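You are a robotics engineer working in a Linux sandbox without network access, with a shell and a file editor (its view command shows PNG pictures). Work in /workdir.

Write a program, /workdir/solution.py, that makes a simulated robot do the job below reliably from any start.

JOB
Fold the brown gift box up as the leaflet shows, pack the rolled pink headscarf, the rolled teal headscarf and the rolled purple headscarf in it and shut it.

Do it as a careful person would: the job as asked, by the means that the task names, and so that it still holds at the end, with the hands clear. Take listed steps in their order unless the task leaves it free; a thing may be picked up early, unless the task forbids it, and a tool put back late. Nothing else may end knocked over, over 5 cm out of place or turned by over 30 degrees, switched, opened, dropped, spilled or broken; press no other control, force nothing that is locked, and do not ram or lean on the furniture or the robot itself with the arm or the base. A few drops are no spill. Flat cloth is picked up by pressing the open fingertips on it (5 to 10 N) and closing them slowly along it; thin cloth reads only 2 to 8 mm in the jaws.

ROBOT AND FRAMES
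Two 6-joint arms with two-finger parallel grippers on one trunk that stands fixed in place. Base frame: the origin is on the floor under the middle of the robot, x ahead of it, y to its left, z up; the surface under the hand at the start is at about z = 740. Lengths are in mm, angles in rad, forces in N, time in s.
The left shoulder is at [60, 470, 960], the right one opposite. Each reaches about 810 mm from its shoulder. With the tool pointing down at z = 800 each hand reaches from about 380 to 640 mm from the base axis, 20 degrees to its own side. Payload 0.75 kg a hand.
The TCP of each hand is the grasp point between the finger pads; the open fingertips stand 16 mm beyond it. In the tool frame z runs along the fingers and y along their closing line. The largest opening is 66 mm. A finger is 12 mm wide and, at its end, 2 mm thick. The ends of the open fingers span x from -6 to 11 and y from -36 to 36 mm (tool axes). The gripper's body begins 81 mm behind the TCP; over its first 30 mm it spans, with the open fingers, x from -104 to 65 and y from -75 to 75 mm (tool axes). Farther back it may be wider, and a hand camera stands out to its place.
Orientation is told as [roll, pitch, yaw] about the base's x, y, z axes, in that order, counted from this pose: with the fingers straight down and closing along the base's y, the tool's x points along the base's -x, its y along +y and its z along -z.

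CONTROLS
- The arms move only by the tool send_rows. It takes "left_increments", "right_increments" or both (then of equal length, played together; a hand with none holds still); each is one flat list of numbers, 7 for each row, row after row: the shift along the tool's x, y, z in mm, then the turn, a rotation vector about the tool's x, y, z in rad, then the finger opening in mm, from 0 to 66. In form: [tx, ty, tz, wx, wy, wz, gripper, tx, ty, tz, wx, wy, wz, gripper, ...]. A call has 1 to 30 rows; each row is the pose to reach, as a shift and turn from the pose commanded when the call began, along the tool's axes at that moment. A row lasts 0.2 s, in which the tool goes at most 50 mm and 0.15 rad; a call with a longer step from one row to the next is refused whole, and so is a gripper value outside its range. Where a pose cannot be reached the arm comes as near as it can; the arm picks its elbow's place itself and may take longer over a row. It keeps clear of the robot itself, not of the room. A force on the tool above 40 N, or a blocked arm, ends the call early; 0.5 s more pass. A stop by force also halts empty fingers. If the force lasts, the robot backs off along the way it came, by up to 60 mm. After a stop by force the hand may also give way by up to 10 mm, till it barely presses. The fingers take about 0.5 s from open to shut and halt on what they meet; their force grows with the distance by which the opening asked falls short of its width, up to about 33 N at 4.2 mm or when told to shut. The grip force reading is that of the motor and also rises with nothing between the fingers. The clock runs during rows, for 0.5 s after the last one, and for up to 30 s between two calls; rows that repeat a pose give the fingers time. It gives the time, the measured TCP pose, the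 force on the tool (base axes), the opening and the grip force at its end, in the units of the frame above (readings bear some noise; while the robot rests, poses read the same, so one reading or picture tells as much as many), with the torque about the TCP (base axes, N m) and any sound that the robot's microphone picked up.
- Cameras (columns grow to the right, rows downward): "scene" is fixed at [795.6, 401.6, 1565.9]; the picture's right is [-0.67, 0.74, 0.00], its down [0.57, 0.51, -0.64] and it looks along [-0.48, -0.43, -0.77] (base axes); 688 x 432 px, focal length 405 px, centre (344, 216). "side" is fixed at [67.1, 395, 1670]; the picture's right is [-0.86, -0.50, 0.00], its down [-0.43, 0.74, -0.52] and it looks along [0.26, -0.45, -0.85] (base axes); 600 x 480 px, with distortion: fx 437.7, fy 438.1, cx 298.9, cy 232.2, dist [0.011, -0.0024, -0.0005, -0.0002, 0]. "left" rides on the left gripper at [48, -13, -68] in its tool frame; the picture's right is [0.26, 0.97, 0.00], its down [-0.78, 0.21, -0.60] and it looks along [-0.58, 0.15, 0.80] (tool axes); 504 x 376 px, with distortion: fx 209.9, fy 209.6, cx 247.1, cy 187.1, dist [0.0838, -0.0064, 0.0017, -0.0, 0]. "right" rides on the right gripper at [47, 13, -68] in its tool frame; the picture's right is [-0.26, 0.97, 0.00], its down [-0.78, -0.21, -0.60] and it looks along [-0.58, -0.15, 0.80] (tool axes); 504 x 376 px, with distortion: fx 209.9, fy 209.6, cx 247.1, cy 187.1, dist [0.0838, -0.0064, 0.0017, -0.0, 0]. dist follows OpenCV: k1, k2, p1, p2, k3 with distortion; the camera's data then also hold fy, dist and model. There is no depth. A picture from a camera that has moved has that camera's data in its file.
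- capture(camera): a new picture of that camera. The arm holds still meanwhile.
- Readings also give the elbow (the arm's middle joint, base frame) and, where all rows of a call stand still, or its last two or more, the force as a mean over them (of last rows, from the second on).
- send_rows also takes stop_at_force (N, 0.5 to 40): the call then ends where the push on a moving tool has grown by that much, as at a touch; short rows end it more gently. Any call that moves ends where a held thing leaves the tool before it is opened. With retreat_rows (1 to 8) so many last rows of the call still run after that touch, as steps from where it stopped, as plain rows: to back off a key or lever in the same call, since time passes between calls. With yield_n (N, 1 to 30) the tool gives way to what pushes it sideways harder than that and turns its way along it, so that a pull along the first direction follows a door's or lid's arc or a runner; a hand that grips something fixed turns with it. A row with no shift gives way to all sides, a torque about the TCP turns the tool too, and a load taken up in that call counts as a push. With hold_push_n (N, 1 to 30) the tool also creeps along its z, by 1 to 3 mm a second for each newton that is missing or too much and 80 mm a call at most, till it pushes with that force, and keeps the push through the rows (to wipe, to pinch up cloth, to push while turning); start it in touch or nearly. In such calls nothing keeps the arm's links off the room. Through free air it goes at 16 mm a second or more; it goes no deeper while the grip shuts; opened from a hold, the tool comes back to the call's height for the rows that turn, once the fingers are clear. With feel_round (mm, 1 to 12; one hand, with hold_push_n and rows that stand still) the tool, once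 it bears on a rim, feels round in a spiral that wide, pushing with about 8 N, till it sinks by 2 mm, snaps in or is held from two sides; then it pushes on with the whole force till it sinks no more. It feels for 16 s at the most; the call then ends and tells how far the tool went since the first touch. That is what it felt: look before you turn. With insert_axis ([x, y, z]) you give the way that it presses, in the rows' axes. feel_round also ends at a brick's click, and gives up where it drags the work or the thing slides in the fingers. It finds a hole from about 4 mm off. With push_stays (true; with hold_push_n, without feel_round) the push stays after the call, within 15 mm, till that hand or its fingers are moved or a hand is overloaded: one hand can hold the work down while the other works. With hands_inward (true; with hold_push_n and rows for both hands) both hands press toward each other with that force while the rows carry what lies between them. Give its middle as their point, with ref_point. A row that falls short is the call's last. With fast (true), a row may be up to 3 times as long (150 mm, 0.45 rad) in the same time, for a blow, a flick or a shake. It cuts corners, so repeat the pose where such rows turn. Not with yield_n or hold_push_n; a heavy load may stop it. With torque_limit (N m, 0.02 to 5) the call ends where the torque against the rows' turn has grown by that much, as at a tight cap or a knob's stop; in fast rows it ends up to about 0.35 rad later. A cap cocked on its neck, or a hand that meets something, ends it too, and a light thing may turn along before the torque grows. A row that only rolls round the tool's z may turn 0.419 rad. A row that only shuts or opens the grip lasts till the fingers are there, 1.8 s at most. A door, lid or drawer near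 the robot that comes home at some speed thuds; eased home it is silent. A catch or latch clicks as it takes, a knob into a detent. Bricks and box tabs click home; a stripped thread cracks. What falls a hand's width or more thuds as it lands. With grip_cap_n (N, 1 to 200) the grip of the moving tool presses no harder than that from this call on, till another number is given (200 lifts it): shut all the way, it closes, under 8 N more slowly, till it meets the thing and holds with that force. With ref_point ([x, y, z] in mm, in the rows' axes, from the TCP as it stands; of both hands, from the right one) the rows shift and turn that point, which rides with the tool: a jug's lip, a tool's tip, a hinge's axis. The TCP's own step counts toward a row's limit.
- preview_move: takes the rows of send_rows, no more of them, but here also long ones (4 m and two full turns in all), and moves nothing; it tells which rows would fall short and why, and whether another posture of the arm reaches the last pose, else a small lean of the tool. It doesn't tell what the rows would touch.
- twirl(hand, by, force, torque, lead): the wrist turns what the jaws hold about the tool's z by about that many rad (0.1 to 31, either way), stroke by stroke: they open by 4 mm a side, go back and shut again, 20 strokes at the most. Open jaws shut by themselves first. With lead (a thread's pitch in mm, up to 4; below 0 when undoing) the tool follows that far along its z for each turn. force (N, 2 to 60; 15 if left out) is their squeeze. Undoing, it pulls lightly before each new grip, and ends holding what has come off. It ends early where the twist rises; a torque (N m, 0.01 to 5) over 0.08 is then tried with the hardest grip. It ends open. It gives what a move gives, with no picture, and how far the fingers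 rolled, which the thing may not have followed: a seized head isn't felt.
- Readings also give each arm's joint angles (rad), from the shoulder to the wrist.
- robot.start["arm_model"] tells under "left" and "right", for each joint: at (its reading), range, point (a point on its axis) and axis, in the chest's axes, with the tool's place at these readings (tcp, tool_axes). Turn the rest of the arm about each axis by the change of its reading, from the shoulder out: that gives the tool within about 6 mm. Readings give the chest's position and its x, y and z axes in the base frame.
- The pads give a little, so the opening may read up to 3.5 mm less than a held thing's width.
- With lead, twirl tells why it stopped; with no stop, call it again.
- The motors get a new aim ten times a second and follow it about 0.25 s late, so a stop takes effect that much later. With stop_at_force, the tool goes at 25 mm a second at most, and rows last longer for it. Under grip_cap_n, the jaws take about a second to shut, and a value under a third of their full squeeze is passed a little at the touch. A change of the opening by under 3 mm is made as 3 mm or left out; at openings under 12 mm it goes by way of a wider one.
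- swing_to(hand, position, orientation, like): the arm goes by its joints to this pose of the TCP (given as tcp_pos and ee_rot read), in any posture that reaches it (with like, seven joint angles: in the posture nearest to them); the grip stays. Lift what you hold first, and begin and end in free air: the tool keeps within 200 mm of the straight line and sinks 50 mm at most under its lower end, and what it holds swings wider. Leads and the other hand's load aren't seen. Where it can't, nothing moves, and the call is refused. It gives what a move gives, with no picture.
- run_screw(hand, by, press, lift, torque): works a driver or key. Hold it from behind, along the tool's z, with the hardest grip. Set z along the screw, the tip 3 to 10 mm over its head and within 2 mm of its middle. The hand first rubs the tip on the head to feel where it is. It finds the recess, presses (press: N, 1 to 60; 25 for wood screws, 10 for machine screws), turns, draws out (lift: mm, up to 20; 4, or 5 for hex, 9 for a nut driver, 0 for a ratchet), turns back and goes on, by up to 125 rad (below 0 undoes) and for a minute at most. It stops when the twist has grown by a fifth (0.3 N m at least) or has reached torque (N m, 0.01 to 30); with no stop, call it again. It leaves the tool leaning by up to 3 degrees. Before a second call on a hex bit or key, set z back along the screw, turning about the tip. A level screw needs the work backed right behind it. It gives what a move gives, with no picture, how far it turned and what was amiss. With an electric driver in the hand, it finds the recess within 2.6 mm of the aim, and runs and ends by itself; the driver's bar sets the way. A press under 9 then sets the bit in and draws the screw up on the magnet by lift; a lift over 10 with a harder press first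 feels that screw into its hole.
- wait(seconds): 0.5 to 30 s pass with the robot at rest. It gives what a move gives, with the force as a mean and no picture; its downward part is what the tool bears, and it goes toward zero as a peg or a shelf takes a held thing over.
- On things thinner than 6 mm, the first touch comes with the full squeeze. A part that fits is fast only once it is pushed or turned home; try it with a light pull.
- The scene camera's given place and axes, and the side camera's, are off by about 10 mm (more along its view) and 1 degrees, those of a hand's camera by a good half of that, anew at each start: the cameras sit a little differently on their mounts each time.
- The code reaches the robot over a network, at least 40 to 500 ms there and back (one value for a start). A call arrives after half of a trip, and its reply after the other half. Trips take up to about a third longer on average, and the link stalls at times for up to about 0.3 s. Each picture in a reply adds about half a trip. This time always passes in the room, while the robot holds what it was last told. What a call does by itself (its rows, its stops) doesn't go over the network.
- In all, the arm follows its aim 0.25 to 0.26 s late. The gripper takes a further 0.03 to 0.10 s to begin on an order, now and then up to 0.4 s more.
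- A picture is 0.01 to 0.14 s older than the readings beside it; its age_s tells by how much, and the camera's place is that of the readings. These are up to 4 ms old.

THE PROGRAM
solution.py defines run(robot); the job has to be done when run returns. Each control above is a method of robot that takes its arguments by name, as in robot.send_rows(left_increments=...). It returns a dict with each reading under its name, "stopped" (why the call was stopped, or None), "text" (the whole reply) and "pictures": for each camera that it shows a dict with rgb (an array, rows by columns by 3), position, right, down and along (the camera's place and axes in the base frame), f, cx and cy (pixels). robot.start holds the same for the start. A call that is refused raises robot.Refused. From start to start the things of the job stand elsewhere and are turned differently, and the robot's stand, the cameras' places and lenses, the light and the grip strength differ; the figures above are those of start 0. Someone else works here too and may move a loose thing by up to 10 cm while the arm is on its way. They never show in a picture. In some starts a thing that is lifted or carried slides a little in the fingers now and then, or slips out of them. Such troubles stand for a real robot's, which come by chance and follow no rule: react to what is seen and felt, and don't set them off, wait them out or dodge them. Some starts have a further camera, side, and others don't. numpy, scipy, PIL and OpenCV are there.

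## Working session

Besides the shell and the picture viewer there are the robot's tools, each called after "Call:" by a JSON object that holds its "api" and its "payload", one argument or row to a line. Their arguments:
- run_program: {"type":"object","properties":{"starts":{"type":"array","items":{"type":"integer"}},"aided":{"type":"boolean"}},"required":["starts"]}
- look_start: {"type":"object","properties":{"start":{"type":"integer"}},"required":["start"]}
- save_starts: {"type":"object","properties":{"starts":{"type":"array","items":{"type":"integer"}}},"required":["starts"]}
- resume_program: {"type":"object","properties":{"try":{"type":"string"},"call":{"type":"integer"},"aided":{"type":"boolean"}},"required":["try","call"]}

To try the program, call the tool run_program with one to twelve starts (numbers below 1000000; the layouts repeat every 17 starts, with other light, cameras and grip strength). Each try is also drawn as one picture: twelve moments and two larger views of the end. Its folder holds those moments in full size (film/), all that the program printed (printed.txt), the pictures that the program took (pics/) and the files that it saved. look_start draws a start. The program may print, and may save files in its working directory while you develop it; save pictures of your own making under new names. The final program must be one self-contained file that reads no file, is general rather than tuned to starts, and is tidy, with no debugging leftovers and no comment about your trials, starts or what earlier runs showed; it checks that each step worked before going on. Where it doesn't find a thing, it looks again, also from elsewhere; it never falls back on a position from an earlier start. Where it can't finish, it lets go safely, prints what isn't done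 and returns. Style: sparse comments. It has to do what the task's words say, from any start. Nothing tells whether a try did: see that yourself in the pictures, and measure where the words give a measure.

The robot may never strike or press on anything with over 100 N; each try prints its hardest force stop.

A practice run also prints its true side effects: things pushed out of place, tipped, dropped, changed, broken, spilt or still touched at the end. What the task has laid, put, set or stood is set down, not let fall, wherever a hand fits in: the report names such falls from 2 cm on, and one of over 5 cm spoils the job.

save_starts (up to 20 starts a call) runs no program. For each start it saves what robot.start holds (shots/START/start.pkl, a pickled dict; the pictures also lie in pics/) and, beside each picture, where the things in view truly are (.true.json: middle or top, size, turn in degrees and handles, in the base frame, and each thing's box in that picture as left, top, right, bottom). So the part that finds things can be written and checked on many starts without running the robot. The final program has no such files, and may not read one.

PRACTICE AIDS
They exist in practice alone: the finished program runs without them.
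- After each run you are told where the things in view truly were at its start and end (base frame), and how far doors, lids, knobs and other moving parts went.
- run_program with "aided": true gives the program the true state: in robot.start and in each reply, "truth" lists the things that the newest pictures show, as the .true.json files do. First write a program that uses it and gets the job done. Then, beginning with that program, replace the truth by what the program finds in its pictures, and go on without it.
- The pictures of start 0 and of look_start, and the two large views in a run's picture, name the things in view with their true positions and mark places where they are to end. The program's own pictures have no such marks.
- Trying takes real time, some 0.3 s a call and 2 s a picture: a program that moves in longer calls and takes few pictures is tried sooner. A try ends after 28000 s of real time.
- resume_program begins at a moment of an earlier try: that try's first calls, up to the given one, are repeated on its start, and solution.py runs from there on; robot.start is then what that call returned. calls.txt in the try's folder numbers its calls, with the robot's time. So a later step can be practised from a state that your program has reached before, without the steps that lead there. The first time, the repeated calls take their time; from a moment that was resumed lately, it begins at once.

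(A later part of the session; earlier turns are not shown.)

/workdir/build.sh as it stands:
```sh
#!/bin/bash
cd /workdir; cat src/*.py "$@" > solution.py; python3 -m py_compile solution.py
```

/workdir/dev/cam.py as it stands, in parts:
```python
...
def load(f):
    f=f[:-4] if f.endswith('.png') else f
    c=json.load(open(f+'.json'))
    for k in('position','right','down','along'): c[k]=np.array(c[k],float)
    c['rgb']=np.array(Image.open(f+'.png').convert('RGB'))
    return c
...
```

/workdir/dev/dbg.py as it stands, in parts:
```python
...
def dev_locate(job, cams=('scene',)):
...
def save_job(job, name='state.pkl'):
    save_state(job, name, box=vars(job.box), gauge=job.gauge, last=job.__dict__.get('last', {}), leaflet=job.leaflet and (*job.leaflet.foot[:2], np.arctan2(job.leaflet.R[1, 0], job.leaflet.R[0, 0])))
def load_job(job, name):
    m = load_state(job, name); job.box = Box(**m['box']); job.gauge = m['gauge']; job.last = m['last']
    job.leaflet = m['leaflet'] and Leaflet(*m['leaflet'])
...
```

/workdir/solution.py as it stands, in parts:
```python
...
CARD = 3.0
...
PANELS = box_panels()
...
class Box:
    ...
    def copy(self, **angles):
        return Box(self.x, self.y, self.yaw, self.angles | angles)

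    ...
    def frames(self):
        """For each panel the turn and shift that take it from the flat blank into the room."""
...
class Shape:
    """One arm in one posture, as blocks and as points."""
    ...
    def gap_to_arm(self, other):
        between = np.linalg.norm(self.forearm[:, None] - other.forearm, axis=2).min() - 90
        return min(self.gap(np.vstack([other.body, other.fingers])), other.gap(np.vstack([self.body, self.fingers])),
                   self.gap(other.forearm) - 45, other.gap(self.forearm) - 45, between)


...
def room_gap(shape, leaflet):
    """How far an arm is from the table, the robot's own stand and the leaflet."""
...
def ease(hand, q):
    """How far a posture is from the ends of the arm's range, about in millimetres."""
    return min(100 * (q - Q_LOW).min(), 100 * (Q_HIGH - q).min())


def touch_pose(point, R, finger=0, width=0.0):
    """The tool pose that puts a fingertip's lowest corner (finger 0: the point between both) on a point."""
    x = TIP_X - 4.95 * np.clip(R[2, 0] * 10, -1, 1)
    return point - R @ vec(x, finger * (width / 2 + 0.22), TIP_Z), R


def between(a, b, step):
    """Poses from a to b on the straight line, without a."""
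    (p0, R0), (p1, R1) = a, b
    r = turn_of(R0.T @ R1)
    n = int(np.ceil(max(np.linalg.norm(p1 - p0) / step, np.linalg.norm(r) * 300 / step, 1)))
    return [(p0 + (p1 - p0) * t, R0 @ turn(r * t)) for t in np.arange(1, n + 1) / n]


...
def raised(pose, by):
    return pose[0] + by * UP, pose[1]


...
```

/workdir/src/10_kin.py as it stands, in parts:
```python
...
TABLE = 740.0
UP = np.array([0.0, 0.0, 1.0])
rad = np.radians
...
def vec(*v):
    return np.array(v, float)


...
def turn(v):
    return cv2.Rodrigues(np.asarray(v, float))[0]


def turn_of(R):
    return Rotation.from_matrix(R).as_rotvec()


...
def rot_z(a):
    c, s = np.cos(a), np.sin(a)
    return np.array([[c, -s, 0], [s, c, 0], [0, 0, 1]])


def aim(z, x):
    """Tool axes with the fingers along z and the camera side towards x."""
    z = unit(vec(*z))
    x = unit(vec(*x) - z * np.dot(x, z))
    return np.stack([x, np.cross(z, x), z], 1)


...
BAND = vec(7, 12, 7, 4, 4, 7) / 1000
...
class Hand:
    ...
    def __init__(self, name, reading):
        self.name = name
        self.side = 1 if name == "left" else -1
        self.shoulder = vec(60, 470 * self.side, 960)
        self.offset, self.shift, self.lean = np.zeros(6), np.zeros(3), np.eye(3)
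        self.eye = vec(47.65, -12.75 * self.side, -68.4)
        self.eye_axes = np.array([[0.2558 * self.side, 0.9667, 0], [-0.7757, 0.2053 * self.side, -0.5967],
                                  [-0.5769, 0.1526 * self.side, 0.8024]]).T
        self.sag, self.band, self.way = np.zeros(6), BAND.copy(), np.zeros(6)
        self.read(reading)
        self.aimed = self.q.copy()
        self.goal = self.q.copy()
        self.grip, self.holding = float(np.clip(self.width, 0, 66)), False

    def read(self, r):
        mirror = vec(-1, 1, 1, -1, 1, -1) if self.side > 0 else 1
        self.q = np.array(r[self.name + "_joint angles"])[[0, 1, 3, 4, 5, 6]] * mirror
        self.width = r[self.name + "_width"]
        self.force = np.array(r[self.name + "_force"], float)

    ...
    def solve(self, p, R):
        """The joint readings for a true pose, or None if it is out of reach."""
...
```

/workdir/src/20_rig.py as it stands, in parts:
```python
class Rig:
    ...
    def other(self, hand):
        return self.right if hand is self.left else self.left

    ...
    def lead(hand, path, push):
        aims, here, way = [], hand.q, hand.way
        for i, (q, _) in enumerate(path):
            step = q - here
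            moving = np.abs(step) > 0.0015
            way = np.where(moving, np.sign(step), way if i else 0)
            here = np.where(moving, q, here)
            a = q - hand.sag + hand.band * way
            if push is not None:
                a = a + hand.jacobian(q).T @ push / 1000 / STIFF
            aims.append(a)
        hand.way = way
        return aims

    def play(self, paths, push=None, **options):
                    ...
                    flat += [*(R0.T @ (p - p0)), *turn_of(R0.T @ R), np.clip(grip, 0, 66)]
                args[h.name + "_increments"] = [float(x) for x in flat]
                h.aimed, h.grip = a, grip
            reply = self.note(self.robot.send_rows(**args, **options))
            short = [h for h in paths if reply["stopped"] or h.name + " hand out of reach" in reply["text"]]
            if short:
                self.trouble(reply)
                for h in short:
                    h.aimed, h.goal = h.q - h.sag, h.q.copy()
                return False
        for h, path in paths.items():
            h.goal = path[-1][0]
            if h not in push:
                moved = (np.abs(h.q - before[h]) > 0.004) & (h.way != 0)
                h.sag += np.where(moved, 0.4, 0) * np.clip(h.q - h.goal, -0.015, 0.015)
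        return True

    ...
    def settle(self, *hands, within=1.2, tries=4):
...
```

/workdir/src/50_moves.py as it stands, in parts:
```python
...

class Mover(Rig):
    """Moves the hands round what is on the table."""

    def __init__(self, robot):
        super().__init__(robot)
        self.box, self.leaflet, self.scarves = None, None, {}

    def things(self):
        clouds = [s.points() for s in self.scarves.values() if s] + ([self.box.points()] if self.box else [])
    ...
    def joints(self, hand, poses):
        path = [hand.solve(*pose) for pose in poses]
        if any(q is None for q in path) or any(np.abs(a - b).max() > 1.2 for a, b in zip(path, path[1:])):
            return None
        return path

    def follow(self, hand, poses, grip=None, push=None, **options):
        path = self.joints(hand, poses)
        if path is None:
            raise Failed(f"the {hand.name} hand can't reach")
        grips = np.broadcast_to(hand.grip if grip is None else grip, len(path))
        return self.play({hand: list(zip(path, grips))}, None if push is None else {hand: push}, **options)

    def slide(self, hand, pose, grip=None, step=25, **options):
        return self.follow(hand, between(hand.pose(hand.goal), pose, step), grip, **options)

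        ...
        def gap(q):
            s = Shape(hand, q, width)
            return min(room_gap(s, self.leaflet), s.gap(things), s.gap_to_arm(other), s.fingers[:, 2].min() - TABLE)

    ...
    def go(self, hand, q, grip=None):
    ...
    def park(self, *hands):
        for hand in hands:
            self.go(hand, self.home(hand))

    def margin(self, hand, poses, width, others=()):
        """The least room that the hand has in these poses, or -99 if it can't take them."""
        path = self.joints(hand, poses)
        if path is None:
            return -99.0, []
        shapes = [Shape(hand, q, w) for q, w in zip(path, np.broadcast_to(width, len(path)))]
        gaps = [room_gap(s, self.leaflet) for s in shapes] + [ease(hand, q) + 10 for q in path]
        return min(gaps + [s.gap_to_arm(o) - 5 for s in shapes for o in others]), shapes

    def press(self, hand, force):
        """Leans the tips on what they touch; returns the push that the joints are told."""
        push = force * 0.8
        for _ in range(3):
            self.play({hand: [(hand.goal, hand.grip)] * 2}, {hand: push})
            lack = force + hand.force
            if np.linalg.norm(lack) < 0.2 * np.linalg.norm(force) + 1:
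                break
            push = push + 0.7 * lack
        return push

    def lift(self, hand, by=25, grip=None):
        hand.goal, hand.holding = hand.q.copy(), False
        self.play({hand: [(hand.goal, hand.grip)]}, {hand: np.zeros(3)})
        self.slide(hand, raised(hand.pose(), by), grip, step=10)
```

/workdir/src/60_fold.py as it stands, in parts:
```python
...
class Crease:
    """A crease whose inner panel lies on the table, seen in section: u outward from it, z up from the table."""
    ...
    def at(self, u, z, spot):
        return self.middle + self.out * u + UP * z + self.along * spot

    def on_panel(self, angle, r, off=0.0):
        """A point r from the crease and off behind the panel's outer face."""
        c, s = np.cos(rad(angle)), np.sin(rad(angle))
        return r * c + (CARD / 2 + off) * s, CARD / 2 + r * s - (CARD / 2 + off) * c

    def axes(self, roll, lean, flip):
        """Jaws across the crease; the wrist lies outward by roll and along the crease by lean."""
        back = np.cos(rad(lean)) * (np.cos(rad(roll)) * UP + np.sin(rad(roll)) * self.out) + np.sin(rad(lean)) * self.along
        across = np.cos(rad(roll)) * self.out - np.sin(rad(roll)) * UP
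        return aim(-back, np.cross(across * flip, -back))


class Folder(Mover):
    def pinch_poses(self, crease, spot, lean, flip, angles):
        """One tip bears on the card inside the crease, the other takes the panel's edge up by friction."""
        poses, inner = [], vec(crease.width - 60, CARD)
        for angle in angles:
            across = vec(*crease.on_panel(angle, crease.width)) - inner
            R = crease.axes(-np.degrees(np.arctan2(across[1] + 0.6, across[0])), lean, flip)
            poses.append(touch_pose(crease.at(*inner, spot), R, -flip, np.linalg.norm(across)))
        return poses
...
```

```bash
cd /workdir
python3 - <<'EOF'
s=open('/workdir/src/20_rig.py').read()
s=s.replace("a = q - hand.sag + hand.band * way\n","a = q - hand.sag + hand.band * way + hand.load\n")
s=s.replace("            if h not in push:\n","            if h not in push and not h.load.any():\n")
s=s.replace("h.aimed, h.goal = h.q - h.sag, h.q.copy()","h.aimed, h.goal, h.load = h.q - h.sag, h.q.copy(), np.zeros(6)")
open('/workdir/src/20_rig.py','w').write(s)
s=open('/workdir/src/10_kin.py').read()
s=s.replace("self.sag, self.band, self.way = np.zeros(6), BAND.copy(), np.zeros(6)","self.sag, self.band, self.way, self.load = np.zeros(6), BAND.copy(), np.zeros(6), np.zeros(6)")
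open('/workdir/src/10_kin.py','w').write(s)
s=open('/workdir/src/50_moves.py').read()
a=s.index("    def margin(");b=s.index("    def press(")
s=s[:a]+'''    def rate(self, options, avoid):
        """The moves that the arms can make, best first; each gets its room and its cost."""
        rated = []
        for move in options:
            path = self.joints(move.hand, move.poses)
            if path is not None:
                move.shapes = [Shape(move.hand, q, w) for q, w in zip(path, np.broadcast_to(move.width, len(path)))]
                move.room = min([min(room_gap(s, self.leaflet), s.gap(avoid) + 12) for s in move.shapes]
                                + [ease(move.hand, q) + 8 for q in path] + [22])
                if move.room > -3:
                    rated.append(move)
        return sorted(rated, key=lambda m: m.cost - m.room)

    @staticmethod
    def pair(works, holds):
        """The best move of one hand together with a hold by the other."""
        best = -99, None, None
        for work in works[:25]:
            for hold in [h for h in holds if h.hand is not work.hand][:40]:
                room, cost = min(work.room, hold.room), work.cost + hold.cost
                for shape in work.shapes:
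                    if room - cost > best[0]:
                        room = min(room, shape.gap_to_arm(hold.shapes[-1]) - 3)
                if room > -3 and room - cost > best[0]:
                    best = room - cost, work, hold
        return best

    def holds(self, spots, avoid, width=36):
        options = []
        for hand, (cost, spot), lean, way, flip in product(self.hands, spots, (20, 35, 48), (-60, -30, 0, 30), (1, -1)):
            back = rot_z(hand.side * rad(90 - way))[:, 0]
            R = aim(-UP * np.cos(rad(lean)) - back * np.sin(rad(lean)), back * flip)
            pose = touch_pose(self.box.at(*spot, CARD), R)
            options.append(Move(hand, [raised(pose, 25), pose], width, cost + lean / 12 + abs(way) / 40))
        return self.rate(options, avoid)

    def hold(self, move, force=18):
        hand, pose = move.hand, move.poses[-1]
        self.go(hand, hand.solve(*move.poses[0]), move.width)
        self.slide(hand, raised(pose, 1), step=8)
        self.press(hand, -UP * force)
        hand.holding = True

    def drive(self, hand, poses, grip=None, chunk=3, limit=22, last=2):
        """Follows poses against a spring: what the arm trails by is added to its aim as it goes."""
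        grips = np.broadcast_to(hand.grip if grip is None else grip, len(poses))
        parts = [slice(i, i + chunk) for i in range(0, len(poses), chunk)] + [slice(-1, None)] * last
        for part in parts:
            if not self.follow(hand, poses[part], grips[part]) or np.linalg.norm(hand.force) > limit:
                return False
            lag = hand.goal - hand.q
            hand.load = hand.load + 0.6 * np.sign(lag) * np.clip(np.abs(lag) - 0.002, 0, 0.03)
        return True

    def unload(self, hand):
        hand.goal, hand.load, hand.holding = hand.q.copy(), np.zeros(6), False

'''+s[b:]
s=s.replace("        hand.goal, hand.holding = hand.q.copy(), False\n","        self.unload(hand)\n")
s=s.replace("class Mover(Rig):",'''class Move:
    def __init__(self, hand, poses, width, cost, how=None):
        self.hand, self.poses, self.width, self.cost, self.how = hand, poses, width, cost, how
        self.shapes, self.room = [], 0.0


class Mover(Rig):''')
open('/workdir/src/50_moves.py','w').write(s)
s=open('/workdir/src/60_fold.py').read()
s=s[:s.index("class Folder")]+'''def family(name):
    return [name] + [n for child, panel in PANELS.items() if panel[0] == name for n in family(child)]


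class Folder(Mover):
    def standing(self, but=(), box=None):
        """Points on the scarves and on the card that is off the table."""
        points = (box or self.box).points([n for n in PANELS if n not in but])
        return np.vstack([points[points[:, 2] > TABLE + 9]] + [s.points() for s in self.scarves.values() if s])

    @staticmethod
    def pinch_poses(crease, spot, lean, flip, angles):
        """One tip bears on the card inside the crease, the other takes the panel's edge up by friction."""
        poses, inner = [], vec(crease.width - 60, CARD)
        for angle in angles:
            across = vec(*crease.on_panel(angle, crease.width)) - inner - (0, 0.5)
            R = crease.axes(-np.degrees(np.arctan2(across[1], across[0])), lean, flip)
            poses.append(touch_pose(crease.at(*inner, spot), R, -flip, np.linalg.norm(across)))
        return poses

    def pinch(self, name, top):
        crease, options = Crease(self.box, name), []
        for hand, flip, lean, spot in product(self.hands, (1, -1), (0, 12, -12, 24, -24, 35, -35), (0, 0.6, -0.6)):
            how = spot * crease.half, lean, flip
            poses = self.pinch_poses(crease, *how, (0, top / 2, top))
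            options.append(Move(hand, [raised(poses[0], 25)] + poses, 66, abs(lean) / 8 + abs(spot), how))
        move = self.rate(options, self.standing(family(name)))[0]
        hand, poses = move.hand, self.pinch_poses(crease, *move.how, np.linspace(0, top, 10))
        start = poses[0][0] + crease.out * 1.5, poses[0][1]
        self.go(hand, hand.solve(*raised(start, 20)), 66)
        self.slide(hand, raised(start, 4), step=8)
        self.settle(hand)
        self.slide(hand, start)
        push = self.press(hand, -UP * 14)
        self.follow(hand, poses[:1] * 6, 0, push, grip_cap_n=10)
        self.follow(hand, poses, 0, push)
        self.debug(f"pinch {name} {hand.name} {np.round(move.how)} {move.room:.0f}", hand, crease)
        self.follow(hand, poses[-1:] * 3, 66, push, grip_cap_n=200)
        self.lift(hand, 30)

    @staticmethod
    def sweep_poses(crease, spot, lean, flip, roll, rest, angles):
        """The outer finger comes down beside the raised edge and goes round the crease under it."""
        r = crease.width - 11
        low = max(crease.on_panel(rest, crease.width)[1] - 11, 5)
        first = np.degrees(np.arcsin(min(low / r, 1)))
        outside = crease.on_panel(rest, crease.width)[0] + 9
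        tips = [(outside, low + 25, 0), (outside, low, 0)]
        tips += [(*crease.on_panel(a, r), np.clip(a / 60 - 1, 0, 1)) for a in first + (angles[-1] - first) * angles / angles[-1]]
        return [touch_pose(crease.at(u, z, spot), crease.axes(roll * (1 - t / 2), lean, flip), flip, 66) for u, z, t in tips]

    def sweep(self, name, top):
        crease, rest, options = Crease(self.box, name), self.box.angles[name], []
        for hand, flip, lean, spot, roll in product(self.hands, (1, -1), (0, 15, -15, 28, -28, 38, -38), (0, 0.6, -0.6), (20, 10, 0)):
            how = spot * crease.half, lean, flip, roll
            poses = self.sweep_poses(crease, *how, rest, np.linspace(0, top, 4))
            options.append(Move(hand, poses, 66, abs(lean) / 10 + 2 * abs(spot) - roll / 6, how))
        works = self.rate(options, self.standing(family(name)))
        swept = np.vstack([self.standing(box=self.box.copy(**{name: a})) for a in (90, top)])
        if PANELS[name][0] == "base":
            spots = [(abs(y) / 25, (x, y)) for x in (-25, 25) for y in (-45, -20, 20, 45)]
        else:
            spots = [((200 - y) / 25 if name == "flap" else abs(y - 190) / 25, (x, y)) for x in (-45, 0, 45) for y in (150, 180, 220)]
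        score, work, hold = self.pair(works, self.holds(spots, swept))
        hand, poses = work.hand, self.sweep_poses(crease, *work.how, rest, np.linspace(0, top, int(top / 9)))
        self.hold(hold)
        self.go(hand, hand.solve(*poses[0]), 66)
        self.slide(hand, poses[1], step=8)
        self.settle(hand, within=1.5)
        self.follow(hand, between(poses[1], poses[2], 5) + poses[3:9])
        self.debug(f"sweep {name} {hand.name} {np.round(work.how)} {score:.0f}", hand, crease)
        self.drive(hand, poses[9:])
        self.debug("top", hand, crease)
        self.unload(hand)
        back = [p for p in poses[:1:-1] if p[0][2] > 0]
        self.follow(hand, back[:len(back) * 2 // 3])
        self.lift(hand, 45)
        self.lift(hold.hand, 25)

    def ear_poses(self, name, R, angles):
        poses = []
        for angle in angles:
            F, t = self.box.copy(**{name: angle}).frames()[name]
            _, (_, y), (_, out), outline = PANELS[name]
            point = F @ vec(np.sign(outline[0][0]) * 123, y + out * 33, -9) + t
            poses.append(touch_pose(point, R))
        return poses

    def ear(self, name, top):
        options = []
        for hand, lean, way, yaw in product(self.hands, (0, 15, 28), (-45, 0, 45), range(0, 360, 90)):
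            back = rot_z(hand.side * rad(90 - way))[:, 0]
            R = aim(-UP * np.cos(rad(lean)) - back * np.sin(rad(lean)), rot_z(rad(yaw) + self.box.yaw)[:, 0])
            poses = self.ear_poses(name, R, np.linspace(self.box.angles[name] - 22, top, 4))
            if lean or not way:
                options.append(Move(hand, [raised(poses[0], 35)] + poses, 0, lean / 6, R))
        works = self.rate(options, self.standing(family(PANELS[name][0])))
        swept = np.vstack([self.standing(box=self.box.copy(**{name: a})) for a in (90, top)])
        spots = [(abs(y) / 25, (x, y)) for x in (-35, 0, 35) for y in (-40, 0, 40)]
        score, work, hold = self.pair(works, self.holds(spots, swept))
        hand, poses = work.hand, self.ear_poses(name, work.how, np.linspace(self.box.angles[name] - 22, top, 14))
        self.hold(hold, 14)
        self.go(hand, hand.solve(*work.poses[0]), 0)
        self.slide(hand, poses[0], step=10)
        self.settle(hand, within=2)
        self.follow(hand, poses[:8])
        self.debug(f"ear {name} {hand.name} {score:.0f}", hand)
        self.drive(hand, poses[8:], last=1)
        self.debug("top", hand)
        self.unload(hand)
        self.follow(hand, poses[:4:-1])
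        self.lift(hand, 40)
        self.lift(hold.hand, 25)
'''
open('/workdir/src/60_fold.py','w').write(s)
EOF
cat > dev/exp.py <<'EOF'
def run(robot):
    job = Folder(robot); load_job(job, '/workdir/runs/017_start4/cal.pkl')
    C = ('scene', 'right')
    for name in ('side-', 'side+'):
        dev_locate(job); job.pinch(name, 42); dev_locate(job, C); job.sweep(name, 140)
    for name in ('front ear-', 'front ear+', 'back ear-', 'back ear+'):
        dev_locate(job, C); job.ear(name, 125)
    job.park(job.right, job.left); dev_locate(job); job.debug('end'); save_job(job)
EOF
cat > dev/dry.py <<'EOF'
import sys, pickle, runpy, numpy as np
S = runpy.run_path('/workdir/solution.py'); G = S['run'].__globals__
class Fake:
    class Refused(Exception): pass
    def __init__(s): s.start = pickle.load(open('/workdir/shots/4/start.pkl','rb')); s.r = dict(s.start, stopped=None, text='', truth=[])
    def __getattr__(s, n): return lambda **k: s.r
def note(self, reply):
    for h in self.hands: h.q = h.aimed + h.sag - h.band * h.way - h.load; h.width = h.grip; h.force = np.zeros(3)
    return reply
G['Rig'].note = note
def press(self, hand, force): return force
G['Mover'].press = press
G['truth'] = G['dev_locate'] = lambda *a, **k: {}
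G['save_state'] = lambda *a, **k: None
F = G['Folder']
for n, f in (('pinch', lambda t: 17), ('sweep', lambda t: .53 * t - 3), ('ear', lambda t: .53 * t - 3)):
    def w(self, name, top, o=getattr(F, n), f=f): r = o(self, name, top); self.box.angles[name] = f(top); return r
    setattr(F, n, w)
S['run'](Fake())
EOF
cat >> dev/dbg.py <<'EOF'
_rate = Mover.rate
EOF
./build.sh dev/dbg.py dev/exp.py; time python3 dev/dry.py 2>&1 | tail -30
```

```text
pinch side- right [0. 0. 1.] 22 tips [16.2 -4.2 16.5 -4. ] w0.0 F[0. 0. 0.] None None  {}
sweep side- left [41. 15.  1. 10.] 16 tips [-48.2  45.3  17.3  34.2] w66.0 F[0. 0. 0.] None None  {}
top tips [-93.6  32.2 -27.4  26.4] w66.0 F[0. 0. 0.] None None  {}
pinch side+ right [41. 12.  1.] 11 tips [ -2.6 -17.3  -2.2 -17.1] w0.0 F[0. 0. 0.] None None  {}
sweep side+ right [41. 28.  1.  0.] 15 tips [-49.1  34.2  17.3  34.2] w66.0 F[0. 0. 0.] None None  {}
top tips [-93.8  26.4 -27.4  26.4] w66.0 F[0. 0. 0.] None None  {}
ear front ear- right 17 w0.0 F[0. 0. 0.] None None  {}
top w0.0 F[0. 0. 0.] None None  {}
ear front ear+ right 16 w0.0 F[0. 0. 0.] None None  {}
top w0.0 F[0. 0. 0.] None None  {}
ear back ear- left 16 w0.0 F[0. 0. 0.] None None  {}
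top w0.0 F[0. 0. 0.] None None  {}
ear back ear+ left 12 w0.0 F[0. 0. 0.] None None  {}
top w0.0 F[0. 0. 0.] None None  {}
end None None  {}
real	0m12.212s
user	0m11.369s
sys	0m0.313s
```

Call:
{"api": "resume_program", "payload": {
  "try": "017_start4",
  "call": 25,
  "aided": true
}}

```text
start 4: the program ran to its end; ended at 311 s after 186 calls; force stops 1, the hardest at 40 N; side effects: none; picture: runs/018_start4/film.png
truly, at the start (base frame, mm): brown gift box middle [401.0, -42.0, 741.0], turned 0.0 degrees; rolled pink headscarf middle [529.0, 325.0, 752.0], turned 117.0 degrees; brown gift box inside top [401.0, -40.0, 743.0], turned 0.0 degrees; rolled teal headscarf middle [333.0, -296.0, 752.0], turned -114.0 degrees; rolled purple headscarf middle [509.0, -291.0, 752.0], turned -111.0 degrees; brown gift box left back ear middle [280.0, 53.0, 741.0], turned to 0.0 degrees (shut 90.0, open 0.0); brown gift box left lid wing middle [290.0, 147.0, 741.0], turned to 0.0 degrees (shut 90.0, open 0.0); brown gift box inner wall middle [401.0, -192.0, 741.0], turned to -0.0 degrees (shut 90.0, open 0.0); brown gift box wall top middle [401.0, -165.0, 741.0], turned to -0.0 degrees (shut 90.0, open 0.0); brown gift box left side middle [280.0, -42.0, 741.0], turned to 0.0 degrees (shut 90.0, open 0.0); brown gift box front wall middle [401.0, -137.0, 741.0], turned to -0.0 degrees (shut 90.0, open 0.0); brown gift box back wall middle [401.0, 54.0, 741.0], turned to -0.0 degrees (shut 90.0, open 0.0); brown gift box left front ear middle [281.0, -139.0, 741.0], turned to -0.0 degrees (shut 90.0, open 0.0); brown gift box lid middle [400.0, 145.0, 741.0], turned to -0.0 degrees (shut 90.0, open 0.0); brown gift box lid flap middle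 [400.0, 231.0, 741.0], turned to 0.0 degrees (shut 90.0, open 0.0); brown gift box right front ear middle [522.0, -139.0, 741.0], turned to -0.0 degrees (shut 90.0, open 0.0)
truly, at the end (base frame, mm): brown gift box middle [417.0, -40.0, 742.0], turned -5.0 degrees; rolled pink headscarf middle [529.0, 325.0, 752.0], turned 117.0 degrees; brown gift box inside top [418.0, -38.0, 743.0], turned -5.0 degrees; rolled teal headscarf middle [333.0, -296.0, 752.0], turned -114.0 degrees; rolled purple headscarf middle [509.0, -291.0, 752.0], turned -111.0 degrees; brown gift box lid flap middle [441.0, 231.0, 742.0], turned to 0.0 degrees (shut 90.0, open 0.0); brown gift box left lid wing middle [324.0, 158.0, 742.0], turned to 0.0 degrees (shut 90.0, open 0.0); brown gift box inner wall middle [404.0, -189.0, 742.0], turned to 1.0 degrees (shut 90.0, open 0.0); brown gift box left front ear middle [297.0, -127.0, 760.0], turned to 3.6 degrees (shut 90.0, open 0.0); brown gift box wall top middle [407.0, -162.0, 742.0], turned to 0.5 degrees (shut 90.0, open 0.0); brown gift box front wall middle [409.0, -135.0, 742.0], turned to 0.0 degrees (shut 90.0, open 0.0); brown gift box lid middle [434.0, 146.0, 742.0], turned to 0.0 degrees (shut 90.0, open 0.0); brown gift box left back ear middle [312.0, 65.0, 758.0], turned to -1.4 degrees (shut 90.0, open 0.0); brown gift box left side middle [304.0, -30.0, 759.0], turned to 45.2 degrees (shut 90.0, open 0.0); brown gift box right front ear middle [529.0, -147.0, 742.0], turned to 0.1 degrees (shut 90.0, open 0.0); brown gift box back wall middle [426.0, 56.0, 741.0], turned to -0.0 degrees (shut 90.0, open 0.0)
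truly, parts that move: brown gift box left back ear turns from 90 (shut) to 0 (open) degrees: 0 at the start, -2.7 to 0 on the way, -1.4 at the end; brown gift box left lid wing turns from 90 (shut) to 0 (open) degrees: 0 at the start, 0 to 0 on the way, 0 at the end; brown gift box inner wall turns from 90 (shut) to 0 (open) degrees: -0 at the start, -0 to 1.7 on the way, 1 at the end; brown gift box wall top turns from 90 (shut) to 0 (open) degrees: -0 at the start, -0 to 1.4 on the way, 0.5 at the end; brown gift box left side turns from 90 (shut) to 0 (open) degrees: 0 at the start, 0 to 132.8 on the way, 45.2 at the end; brown gift box front wall turns from 90 (shut) to 0 (open) degrees: -0 at the start, -4.3 to 0.3 on the way, 0 at the end; brown gift box back wall turns from 90 (shut) to 0 (open) degrees: -0 at the start, -0 to 1.1 on the way, -0 at the end; brown gift box left front ear turns from 90 (shut) to 0 (open) degrees: -0 at the start, -0 to 16.8 on the way, 3.6 at the end
pinch side- right [0. 0. 1.] 22 tips [ 1.1  4.2 22.8 17.4] w24.9 F[-2.9 -2.3  4.8] [400.0, -43.0, 741.0] 0.0  {'side-': 8.4}
sweep side- left [41. 15.  1. 10.] 16 tips [-29.3  33.8  36.5  24.2] w66.1 F[-6.8  3.9 -1.4] [415.0, -39.0, 741.0] 0.0  {'side-': 33.6}
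top tips [-96.6  34.5 -30.4  28.2] w66.1 F[-0.6 -4.2  3.6] [418.0, -40.0, 741.0] 0.0  {'side-': 132.8}
pinch side+ right [41. 35. -1.] 10 tips [3.2 4.7 3.6 5. ] w0.0 F[0.2 1.2 5.3] [420.0, -43.0, 742.0] 0.0  {'side-': 70.7}
sweep side+ right [41. 28.  1.  0.] 15 tips [-50.2  32.7  16.3  32.7] w66.1 F[ 4.4  2.6 -1.8] [409.0, -41.0, 741.0] -3.0  {}
top tips [-95.   26.1 -28.4  25.9] w66.1 F[-1.8 -0.9 -1.1] [409.0, -41.0, 741.0] -3.0  {}
ear front ear- right 17 w0.0 F[-6.  -6.8  1.6] [409.0, -40.0, 742.0] -3.0 1 {'front ear-': 16.8, 'front': -2.2, 'side-': 102.2, 'inner': 1.0}
top w0.0 F[-1.5  1.1  0.4] [415.0, -35.0, 741.0] -3.0  {'front ear-': 0.9, 'side-': 119.0, 'front': 0.3, 'back ear+': 1.4}
  TROUBLE ['stops so far: 1, the hardest at 40 N', 'stopped in row 1 (right hand): the force on the tool passed its limit at 40 N (the readings are from after the stop); the commanded pose is now the me']
ear front ear+ right 17 w0.0 F[-0.6 -0.2 -3. ] [414.0, -37.0, 741.0] -5.0  {'side-': 70.9, 'front ear-': 3.6}
top w0.0 F[ 3.4  2.2 -0.6] [414.0, -37.0, 741.0] -5.0  {}
ear back ear- left 17 w0.0 F[-2.   2.2  1.3] [416.0, -38.0, 741.0] -5.0  {'back ear-': -1.5, 'side-': 45.1}
top w0.0 F[ 3.  -3.7 -1.5] [416.0, -39.0, 741.0] -5.0  {}
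ear back ear+ left 6 w0.0 F[0.5 0.4 3.9] [418.0, -40.0, 741.0] -5.0  {'back ear+': -0.0}
top w0.0 F[ 0.2 -0.9 -1.5] [418.0, -40.0, 741.0] -5.0  {}
end [417.0, -40.0, 742.0] -5.0  {}
```

```bash
cd /workdir
cat > dev/exp.py <<'EOF'
def trial(self, name, hand, how, cap, force, top=42):
    crease = Crease(self.box, name)
    poses = self.pinch_poses(crease, *how, np.linspace(0, top, 10))
    start = poses[0][0] + crease.out * 1.5, poses[0][1]
    self.go(hand, hand.solve(*raised(start, 20)), 66)
    self.slide(hand, raised(start, 4), step=8)
    self.settle(hand)
    self.slide(hand, start)
    push = self.press(hand, -UP * force); self.debug(f'{name} {cap} {force} down', hand, crease)
    self.follow(hand, poses[:1] * 6, 0, push, grip_cap_n=cap); self.debug('shut', hand, crease)
    for i in range(1, 10, 2):
        self.follow(hand, poses[i:i + 2], 0, push); self.debug(f'{i}', hand, crease)
        if hand.width < 40: break
    self.follow(hand, poses[i:i + 1] * 3, 66, push, grip_cap_n=200)
    self.lift(hand, 30)
def run(robot):
    job = Folder(robot); load_job(job, '/workdir/runs/017_start4/cal.pkl')
    dev_locate(job); trial(job, 'side-', job.right, (0, 0, 1), 5, 16)
    dev_locate(job); trial(job, 'side+', job.right, (41, 24, 1), 8, 22)
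    dev_locate(job); trial(job, 'wing+', job.left, (0, 0, 1), 5, 16)
EOF
./build.sh dev/dbg.py dev/exp.py
```

```text
(no output)
```

Call:
{"api": "resume_program", "payload": {
  "try": "017_start4",
  "call": 25,
  "aided": true
}}

```text
start 4: the program crashed; ended at 92 s after 44 calls; force stops 0; side effects: scarf box is still touched; scarf box right side is still touched; picture: runs/019_start4/film.png
truly, at the start (base frame, mm): brown gift box middle [401.0, -42.0, 741.0], turned 0.0 degrees; rolled pink headscarf middle [529.0, 325.0, 752.0], turned 117.0 degrees; brown gift box inside top [401.0, -40.0, 743.0], turned 0.0 degrees; rolled teal headscarf middle [333.0, -296.0, 752.0], turned -114.0 degrees; rolled purple headscarf middle [509.0, -291.0, 752.0], turned -111.0 degrees; brown gift box left back ear middle [280.0, 53.0, 741.0], turned to 0.0 degrees (shut 90.0, open 0.0); brown gift box left lid wing middle [290.0, 147.0, 741.0], turned to 0.0 degrees (shut 90.0, open 0.0); brown gift box inner wall middle [401.0, -192.0, 741.0], turned to -0.0 degrees (shut 90.0, open 0.0); brown gift box wall top middle [401.0, -165.0, 741.0], turned to -0.0 degrees (shut 90.0, open 0.0); brown gift box left side middle [280.0, -42.0, 741.0], turned to 0.0 degrees (shut 90.0, open 0.0); brown gift box front wall middle [401.0, -137.0, 741.0], turned to -0.0 degrees (shut 90.0, open 0.0); brown gift box back wall middle [401.0, 54.0, 741.0], turned to -0.0 degrees (shut 90.0, open 0.0); brown gift box left front ear middle [281.0, -139.0, 741.0], turned to -0.0 degrees (shut 90.0, open 0.0); brown gift box lid middle [400.0, 145.0, 741.0], turned to -0.0 degrees (shut 90.0, open 0.0); brown gift box lid flap middle [400.0, 231.0, 741.0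], turned to 0.0 degrees (shut 90.0, open 0.0); brown gift box right front ear middle [522.0, -139.0, 741.0], turned to -0.0 degrees (shut 90.0, open 0.0)
truly, at the end (base frame, mm): brown gift box middle [408.0, -39.0, 741.0], turned 0.0 degrees; rolled pink headscarf middle [529.0, 325.0, 752.0], turned 117.0 degrees; brown gift box inside top [408.0, -37.0, 743.0], turned 0.0 degrees; rolled teal headscarf middle [333.0, -296.0, 752.0], turned -114.0 degrees; rolled purple headscarf middle [509.0, -291.0, 752.0], turned -111.0 degrees; brown gift box right side middle [525.0, -38.0, 755.0], turned to 34.6 degrees (shut 90.0, open 0.0); brown gift box right front ear middle [525.0, -136.0, 755.0], turned to 0.0 degrees (shut 90.0, open 0.0); brown gift box front wall middle [409.0, -135.0, 742.0], turned to 0.0 degrees (shut 90.0, open 0.0); brown gift box wall top middle [409.0, -162.0, 742.0], turned to -0.0 degrees (shut 90.0, open 0.0); brown gift box right back ear middle [524.0, 57.0, 755.0], turned to 0.0 degrees (shut 90.0, open 0.0); brown gift box inner wall middle [409.0, -189.0, 742.0], turned to -0.0 degrees (shut 90.0, open 0.0); brown gift box back wall middle [408.0, 57.0, 741.0], turned to 0.0 degrees (shut 90.0, open 0.0); brown gift box left side middle [288.0, -39.0, 747.0], turned to 12.2 degrees (shut 90.0, open 0.0); brown gift box left front ear middle [289.0, -137.0, 747.0], turned to -0.0 degrees (shut 90.0, open 0.0); brown gift box right lid wing middle [518.0, 151.0, 742.0], turned to 0.0 degrees (shut 90.0, open 0.0); brown gift box lid middle [407.0, 147.0, 742.0], turned to -0.0 degrees (shut 90.0, open 0.0)
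truly, parts that move: brown gift box left back ear turns from 90 (shut) to 0 (open) degrees: 0 at the start, 0 to 0 on the way, 0 at the end; brown gift box left lid wing turns from 90 (shut) to 0 (open) degrees: 0 at the start, 0 to 0 on the way, 0 at the end; brown gift box inner wall turns from 90 (shut) to 0 (open) degrees: -0 at the start, -0 to -0 on the way, -0 at the end; brown gift box wall top turns from 90 (shut) to 0 (open) degrees: -0 at the start, -0 to -0 on the way, -0 at the end; brown gift box left side turns from 90 (shut) to 0 (open) degrees: 0 at the start, 0 to 33 on the way, 12.2 at the end; brown gift box front wall turns from 90 (shut) to 0 (open) degrees: -0 at the start, -0 to -0 on the way, 0 at the end; brown gift box back wall turns from 90 (shut) to 0 (open) degrees: -0 at the start, -0 to -0 on the way, 0 at the end; brown gift box left front ear turns from 90 (shut) to 0 (open) degrees: -0 at the start, -0 to -0 on the way, -0 at the end
side- 5 16 down tips [-13.8   5.1  52.3   1.2] w65.8 F[-0.7 -1.4 14.8] [401.0, -42.0, 741.0] 0.0  {}
shut tips [-2.8  4.1 51.4  1.4] w53.8 F[-6.4 -5.3 17.7] [399.0, -41.0, 741.0] 0.0  {}
1 tips [-2.3  4.1 49.5  8.1] w51.5 F[-4.4 -4.8 13.5] [399.0, -41.0, 741.0] 0.0  {'side-': 8.1}
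3 tips [-2.5  4.7 48.  15.4] w51.2 F[-5.5 -5.4 13. ] [399.0, -41.0, 741.0] 0.0  {'side-': 16.4}
5 tips [-2.6  4.5 45.5 21.6] w50.7 F[-4.1 -5.1 12.6] [399.0, -41.0, 741.0] 0.0  {'side-': 24.7}
7 tips [-2.7  4.3 42.4 27.7] w50.4 F[-4.  -4.  10.6] [399.0, -41.0, 741.0] 0.0  {'side-': 33.0}
9 tips [ 1.6  5.2 31.1 23.3] w34.2 F[-0.7 -0.6  3.9] [400.0, -42.0, 741.0] 0.0  {'side-': 12.2}
side+ 8 22 down tips [-13.1   3.4  52.7  -0.1] w65.5 F[ 0.6  0.8 22.7] [407.0, -38.0, 742.0] 0.0  {}
shut tips [-7.2  2.2 49.9 -0.6] w56.8 F[ 6.9  4.  13.7] [410.0, -38.0, 742.0] 1.0  {}
1 tips [-7.9  2.4 47.6  6.1] w55.2 F[ 6.7  3.4 16.7] [408.0, -39.0, 741.0] 0.0  {'side+': 7.5}
3 tips [-7.1  3.2 46.9 14.2] w54.6 F[ 6.6  3.6 16.5] [408.0, -39.0, 741.0] 0.0  {'side+': 16.4}
5 tips [-8.1  3.3 43.3 21.1] w54.0 F[ 7.9  4.6 15. ] [408.0, -39.0, 741.0] 0.0  {'side+': 25.5}
7 tips [-8.5  3.  39.4 27.2] w53.2 F[ 6.6  4.2 15.8] [408.0, -39.0, 741.0] 0.0  {'side+': 34.6}
Traceback (most recent call last):
  File "solution.py", line 998, in run
    dev_locate(job); trial(job, 'side+', job.right, (41, 24, 1), 8, 22)
                     ~~~~~^^^^^^^^^^^^^^^^^^^^^^^^^^^^^^^^^^^^^^^^^^^^^
  File "solution.py", line 991, in trial
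    self.follow(hand, poses[i:i + 2], 0, push); self.debug(f'{i}', hand, crease)
    ~~~~~~~~~~~^^^^^^^^^^^^^^^^^^^^^^^^^^^^^^^
  File "solution.py", line 612, in follow
    raise Failed(f"the {hand.name} hand can't reach")
<run_path>.Failed: the right hand can't reach
```

```bash
cd /workdir
python3 - <<'EOF'
s=open('/workdir/src/60_fold.py').read()
s=s.replace("- inner - (0, 0.5)\n","- inner + (0, 0.9)\n")
s=s.replace('''        push = self.press(hand, -UP * 14)
        self.follow(hand, poses[:1] * 6, 0, push, grip_cap_n=10)
''','''        push = self.press(hand, -UP * 18)
        for _ in range(2):
            askew = turn_of(start[1] @ hand.pose()[1].T) @ crease.along
            if abs(askew) > 0.006:
                hand.load = hand.load + hand.solve(start[0], turn(crease.along * askew) @ start[1]) - hand.goal
                self.follow(hand, [start] * 2, push=push)
        self.debug("down", hand, crease)
        self.follow(hand, poses[:1] * 6, 0, push, grip_cap_n=6)
        self.debug("shut", hand, crease)
''')
a=s.index("    @staticmethod\n    def sweep_poses");b=s.index("    def sweep(")
s=s[:a]+'''    @staticmethod
    def sweep_poses(crease, spot, lean, flip, roll, rest, top, count):
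        """The outer finger comes down beside the raised edge, takes it up and goes on round the crease."""
        edge = lambda angle: vec(*crease.on_panel(angle, crease.width))
        under = np.clip(edge(rest)[1] - 4.5, 2, 10)
        face = under * vec(np.tan(rad(roll + 5)), 1)
        tips = [(edge(rest) - face + (11, 30), 0), (edge(rest) - face + (9, 0), 0)]
        for angle in np.linspace(rest, top, count):
            t = np.clip((angle - 40) / 45, 0, 1)
            tips.append(((1 - t) * (edge(angle) - face - (4, 0)) + t * vec(*crease.on_panel(angle, crease.width - 12)), t))
        return [touch_pose(crease.at(*tip, spot), crease.axes(roll * (1 - t / 2), lean, flip), flip, 66) for tip, t in tips]

'''+s[b:]
s=s.replace("rest, np.linspace(0, top, 4))","rest, top, 4)").replace("rest, np.linspace(0, top, int(top / 9)))","rest, top, int(top / 9))")
s=s.replace("between(poses[1], poses[2], 5) + poses[3:9])","between(poses[1], poses[2], 5) + poses[3:8])").replace("self.drive(hand, poses[9:])","self.drive(hand, poses[8:])")
s=s.replace("self.hold(hold)\n","self.hold(hold, 22)\n")
a=s.index("    def ear_poses")
s=s[:a]+'''    def forks(self, name, spots, avoid):
        """Holds with the jaws astride a wall and the inner tip on the base."""
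        crease, options = Crease(self.box, name), []
        top = crease.on_panel(self.box.angles[name], crease.width)[0] - CARD / 2
        for hand, flip, lean, (cost, spot) in product(self.hands, (1, -1), (25, -25, 38, -38, 48, -48), spots):
            R = crease.axes(4, lean, flip)
            tips = [(top, 80), (top, 38), (0, CARD)]
            poses = [touch_pose(crease.at(u, z, spot - np.tan(rad(lean)) * (CARD - z) * 0.5), R) for u, z in tips]
            options.append(Move(hand, poses, 40, cost + abs(lean) / 12))
        return self.rate(options, avoid)

    def fork(self, move, force=20):
        hand = move.hand
        self.go(hand, hand.solve(*move.poses[0]), 44)
        down = between(*move.poses[:2], 12) + between(move.poses[1], raised(move.poses[2], 5), 6)
        self.follow(hand, down, np.interp(np.arange(len(down)), [0, len(down) - 5, len(down) - 1], [44, 44, 16]))
        self.follow(hand, [raised(move.poses[2], 1)] * 2, 7)
        self.press(hand, -UP * force)
        hand.holding = True

    def unfork(self, move):
        self.unload(move.hand)
        self.follow(move.hand, [move.hand.pose()] * 2, 20, np.zeros(3))
        self.follow(move.hand, between(move.poses[2], move.poses[1], 8) + move.poses[:1], 44)

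    def ear_poses(self, name, R, angles):
        side, (_, y), (_, out), outline = PANELS[name]
        poses = []
        for angle in angles:
            F, t = self.box.copy(**{name: angle, side: 88}).frames()[name]
            poses.append(touch_pose(F @ vec(np.sign(outline[0][0]) * 121, y + out * 36, -8) + t, R))
        return poses

    def ear(self, name, top):
        options, side, first = [], PANELS[name][0], self.box.angles[name] - 25
        for hand, lean, way, yaw in product(self.hands, (0, 15, 28), (-45, 0, 45), range(0, 360, 90)):
            back = rot_z(hand.side * rad(90 - way))[:, 0]
            R = aim(-UP * np.cos(rad(lean)) - back * np.sin(rad(lean)), rot_z(rad(yaw) + self.box.yaw)[:, 0])
            poses = self.ear_poses(name, R, np.linspace(first, top, 4))
            if lean or not way:
                options.append(Move(hand, [raised(poses[0], 35)] + poses, 0, abs(lean - 15) / 8, R))
        works = self.rate(options, self.standing(family(side)))
        away = np.sign(Crease(self.box, side).along @ self.box.way(0, -PANELS[name][1][1], 0))
        score, work, hold = self.pair(works, self.forks(side, [(0, 5 * away), (3, 20 * away)], self.standing(family(side))))
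        hand, poses = work.hand, self.ear_poses(name, work.how, np.linspace(first, top, 17))
        self.fork(hold)
        self.debug(f"ear {name} {hand.name} {score:.0f}", hold.hand)
        self.go(hand, hand.solve(*work.poses[0]), 0)
        self.slide(hand, poses[0], step=10)
        self.settle(hand, within=2)
        self.follow(hand, poses[:8])
        self.debug("mid", hand)
        self.drive(hand, poses[8:], last=1)
        self.debug("top", hand)
        self.unload(hand)
        self.follow(hand, poses[:6:-1])
        self.lift(hand, 40)
        self.unfork(hold)
'''
open('/workdir/src/60_fold.py','w').write(s)
EOF
cat > dev/exp.py <<'EOF'
def run(robot):
    job = Folder(robot); load_job(job, '/workdir/runs/017_start4/cal.pkl')
    C = ('scene', 'right', 'left')
    for name in ('side-', 'side+'):
        dev_locate(job); job.pinch(name, 38); dev_locate(job, C); job.sweep(name, 146)
    save_job(job, 'sides.pkl'); print('sides at', robot.wait(seconds=.5)['time'])
    for name in ('front ear-', 'front ear+', 'back ear-', 'back ear+'):
        dev_locate(job, C); job.ear(name, 160)
    job.park(job.right, job.left); dev_locate(job); job.debug('end'); save_job(job)
EOF
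./build.sh dev/dbg.py dev/exp.py; time python3 dev/dry.py 2>&1 | tail -30 | grep -v "^top\|^mid\|^down\|^shut"
```

```text
pinch side- right [0. 0. 1.] 22 tips [ 18.6 -10.7  19.  -10.5] w0.0 F[0. 0. 0.] None None  {}
sweep side- left [41. 15.  1. 10.] 16 tips [-46.8  41.4  19.   32.4] w66.0 F[0. 0. 0.] None None  {}
pinch side+ right [41. 12.  1.] 14 tips [ -6.5 -27.7  -6.1 -27.5] w0.0 F[0. 0. 0.] None None  {}
sweep side+ right [41. 28.  1.  0.] 14 tips [-46.5  32.4  19.9  32.4] w66.0 F[0. 0. 0.] None None  {}
sides at 0.0
ear front ear- right 12 w7.0 F[0. 0. 0.] None None  {}
ear front ear+ right -2 w7.0 F[0. 0. 0.] None None  {}
ear back ear- left 12 w7.0 F[0. 0. 0.] None None  {}
ear back ear+ left 12 w7.0 F[0. 0. 0.] None None  {}
end None None  {}
real	0m8.875s
user	0m7.428s
sys	0m0.336s
```

Call:
{"api": "resume_program", "payload": {
  "try": "017_start4",
  "call": 25,
  "aided": true
}}

```text
start 4: the program crashed; ended at 183 s after 116 calls; force stops 0; side effects: none; picture: runs/020_start4/film.png
truly, at the start (base frame, mm): brown gift box middle [401.0, -42.0, 741.0], turned 0.0 degrees; rolled pink headscarf middle [529.0, 325.0, 752.0], turned 117.0 degrees; brown gift box inside top [401.0, -40.0, 743.0], turned 0.0 degrees; rolled teal headscarf middle [333.0, -296.0, 752.0], turned -114.0 degrees; rolled purple headscarf middle [509.0, -291.0, 752.0], turned -111.0 degrees; brown gift box left back ear middle [280.0, 53.0, 741.0], turned to 0.0 degrees (shut 90.0, open 0.0); brown gift box left lid wing middle [290.0, 147.0, 741.0], turned to 0.0 degrees (shut 90.0, open 0.0); brown gift box inner wall middle [401.0, -192.0, 741.0], turned to -0.0 degrees (shut 90.0, open 0.0); brown gift box wall top middle [401.0,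 -165.0, 741.0], turned to -0.0 degrees (shut 90.0, open 0.0); brown gift box left side middle [280.0, -42.0, 741.0], turned to 0.0 degrees (shut 90.0, open 0.0); brown gift box front wall middle [401.0, -137.0, 741.0], turned to -0.0 degrees (shut 90.0, open 0.0); brown gift box back wall middle [401.0, 54.0, 741.0], turned to -0.0 degrees (shut 90.0, open 0.0); brown gift box left front ear middle [281.0, -139.0, 741.0], turned to -0.0 degrees (shut 90.0, open 0.0); brown gift box lid middle [400.0, 145.0, 741.0], turned to -0.0 degrees (shut 90.0, open 0.0); brown gift box lid flap middle [400.0, 231.0, 741.0], turned to 0.0 degrees (shut 90.0, open 0.0); brown gift box right front ear middle [522.0, -139.0, 741.0], turned to -0.0 degrees (shut 90.0, open 0.0)
truly, at the end (base frame, mm): brown gift box middle [408.0, -45.0, 742.0], turned 0.0 degrees; rolled pink headscarf middle [529.0, 325.0, 752.0], turned 117.0 degrees; brown gift box inside top [408.0, -43.0, 743.0], turned 0.0 degrees; rolled teal headscarf middle [333.0, -296.0, 752.0], turned -114.0 degrees; rolled purple headscarf middle [509.0, -291.0, 752.0], turned -111.0 degrees; brown gift box left front ear middle [334.0, -118.0, 773.0], turned to 81.2 degrees (shut 90.0, open 0.0); brown gift box left back ear middle [304.0, 50.0, 764.0], turned to -0.8 degrees (shut 90.0, open 0.0); brown gift box left side middle [305.0, -45.0, 765.0], turned to 74.1 degrees (shut 90.0, open 0.0); brown gift box front wall middle [409.0, -141.0, 742.0], turned to 0.0 degrees (shut 90.0, open 0.0); brown gift box wall top middle [409.0, -168.0, 742.0], turned to -0.0 degrees (shut 90.0, open 0.0); brown gift box inner wall middle [409.0, -195.0, 742.0], turned to -0.0 degrees (shut 90.0, open 0.0); brown gift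 box back wall middle [408.0, 51.0, 742.0], turned to -0.0 degrees (shut 90.0, open 0.0); brown gift box left lid wing middle [297.0, 144.0, 742.0], turned to 0.0 degrees (shut 90.0, open 0.0); brown gift box lid middle [407.0, 142.0, 741.0], turned to -0.0 degrees (shut 90.0, open 0.0); brown gift box right front ear middle [529.0, -141.0, 743.0], turned to -0.0 degrees (shut 90.0, open 0.0); brown gift box right side middle [529.0, -44.0, 743.0], turned to 4.2 degrees (shut 90.0, open 0.0)
truly, parts that move: brown gift box left back ear turns from 90 (shut) to 0 (open) degrees: 0 at the start, -12.4 to 0 on the way, -0.8 at the end; brown gift box left lid wing turns from 90 (shut) to 0 (open) degrees: 0 at the start, 0 to 0 on the way, 0 at the end; brown gift box inner wall turns from 90 (shut) to 0 (open) degrees: -0 at the start, -0 to -0 on the way, -0 at the end; brown gift box wall top turns from 90 (shut) to 0 (open) degrees: -0 at the start, -0 to -0 on the way, -0 at the end; brown gift box left side turns from 90 (shut) to 0 (open) degrees: 0 at the start, 0 to 140.5 on the way, 74.1 at the end; brown gift box front wall turns from 90 (shut) to 0 (open) degrees: -0 at the start, -0 to -0 on the way, 0 at the end; brown gift box back wall turns from 90 (shut) to 0 (open) degrees: -0 at the start, -0 to -0 on the way, -0 at the end; brown gift box left front ear turns from 90 (shut) to 0 (open) degrees: -0 at the start, -12.4 to 155.7 on the way, 81.2 at the end
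down tips [-14.1   3.7  52.4   1.1] w66.1 F[-0.4 -0.8 20.5] [401.0, -42.0, 741.0] 0.0  {}
shut tips [-14.9   4.1  47.4   2. ] w61.9 F[-1.6 -2.5 22. ] [401.0, -42.0, 741.0] 0.0  {}
pinch side- right [0. 0. 1.] 22 tips [-14.    3.9  36.5  32.6] w57.7 F[-1.6 -1.5 19. ] [401.0, -42.0, 741.0] 0.0  {'side-': 40.6}
sweep side- left [41. 15.  1. 10.] 16 tips [-33.1  34.9  32.9  27.1] w66.1 F[-5.9  5.  -1.7] [401.0, -42.0, 741.0] 0.0  {'side-': 47.3}
top tips [-93.8  31.7 -27.5  26. ] w66.1 F[-6.2  0.3  7.7] [401.0, -42.0, 741.0] 0.0  {'side-': 140.5, 'back ear-': -12.4, 'front ear-': -12.4}
down tips [-13.5   2.3  52.7  -0.3] w65.8 F[ 1.5  0.9 19.1] [401.0, -42.0, 741.0] 0.0  {'side-': 76.2, 'back ear-': -0.9, 'front ear-': -0.8}
shut tips [-13.5   2.2  48.2  -0. ] w61.3 F[ 5.1  4.  14.2] [401.0, -42.0, 741.0] 0.0  {}
pinch side+ right [41. 12.  1.] 14 tips [-9.1  3.6 15.8 16.7] w27.7 F[-3.   1.1  8.8] [405.0, -43.0, 742.0] 0.0  {'side+': 3.1}
sweep side+ right [41. 28.  1.  0.] 15 tips [-40.2  29.4  26.1  29.3] w65.8 F[ 3.5  3.1 -1.1] [401.0, -44.0, 741.0] -1.0  {'side+': 4.2}
top tips [-97.6  22.1 -31.3  21.7] w65.8 F[-3.4 -2.4  0.7] [401.0, -44.0, 741.0] -1.0  {}
sides at 153.8
ear front ear- right 12 w8.4 F[ 2.4 -1.2 19.1] [406.0, -44.0, 741.0] 0.0  {'side-': 74.8}
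mid w0.0 F[-3.7 -2.1  1.9] [406.0, -44.0, 741.0] 0.0  {'front ear-': 47.4, 'side-': 85.1}
top w0.0 F[ 1.  -1.2 -1.6] [406.0, -44.0, 741.0] 0.0  {'front ear-': 155.7, 'side-': 74.2}
Traceback (most recent call last):
  File "solution.py", line 1019, in run
    dev_locate(job, C); job.ear(name, 160)
                        ~~~~~~~^^^^^^^^^^^
  File "solution.py", line 906, in ear
    hand, poses = work.hand, self.ear_poses(name, work.how, np.linspace(first, top, 17))
                  ^^^^^^^^^
AttributeError: 'NoneType' object has no attribute 'hand'
```

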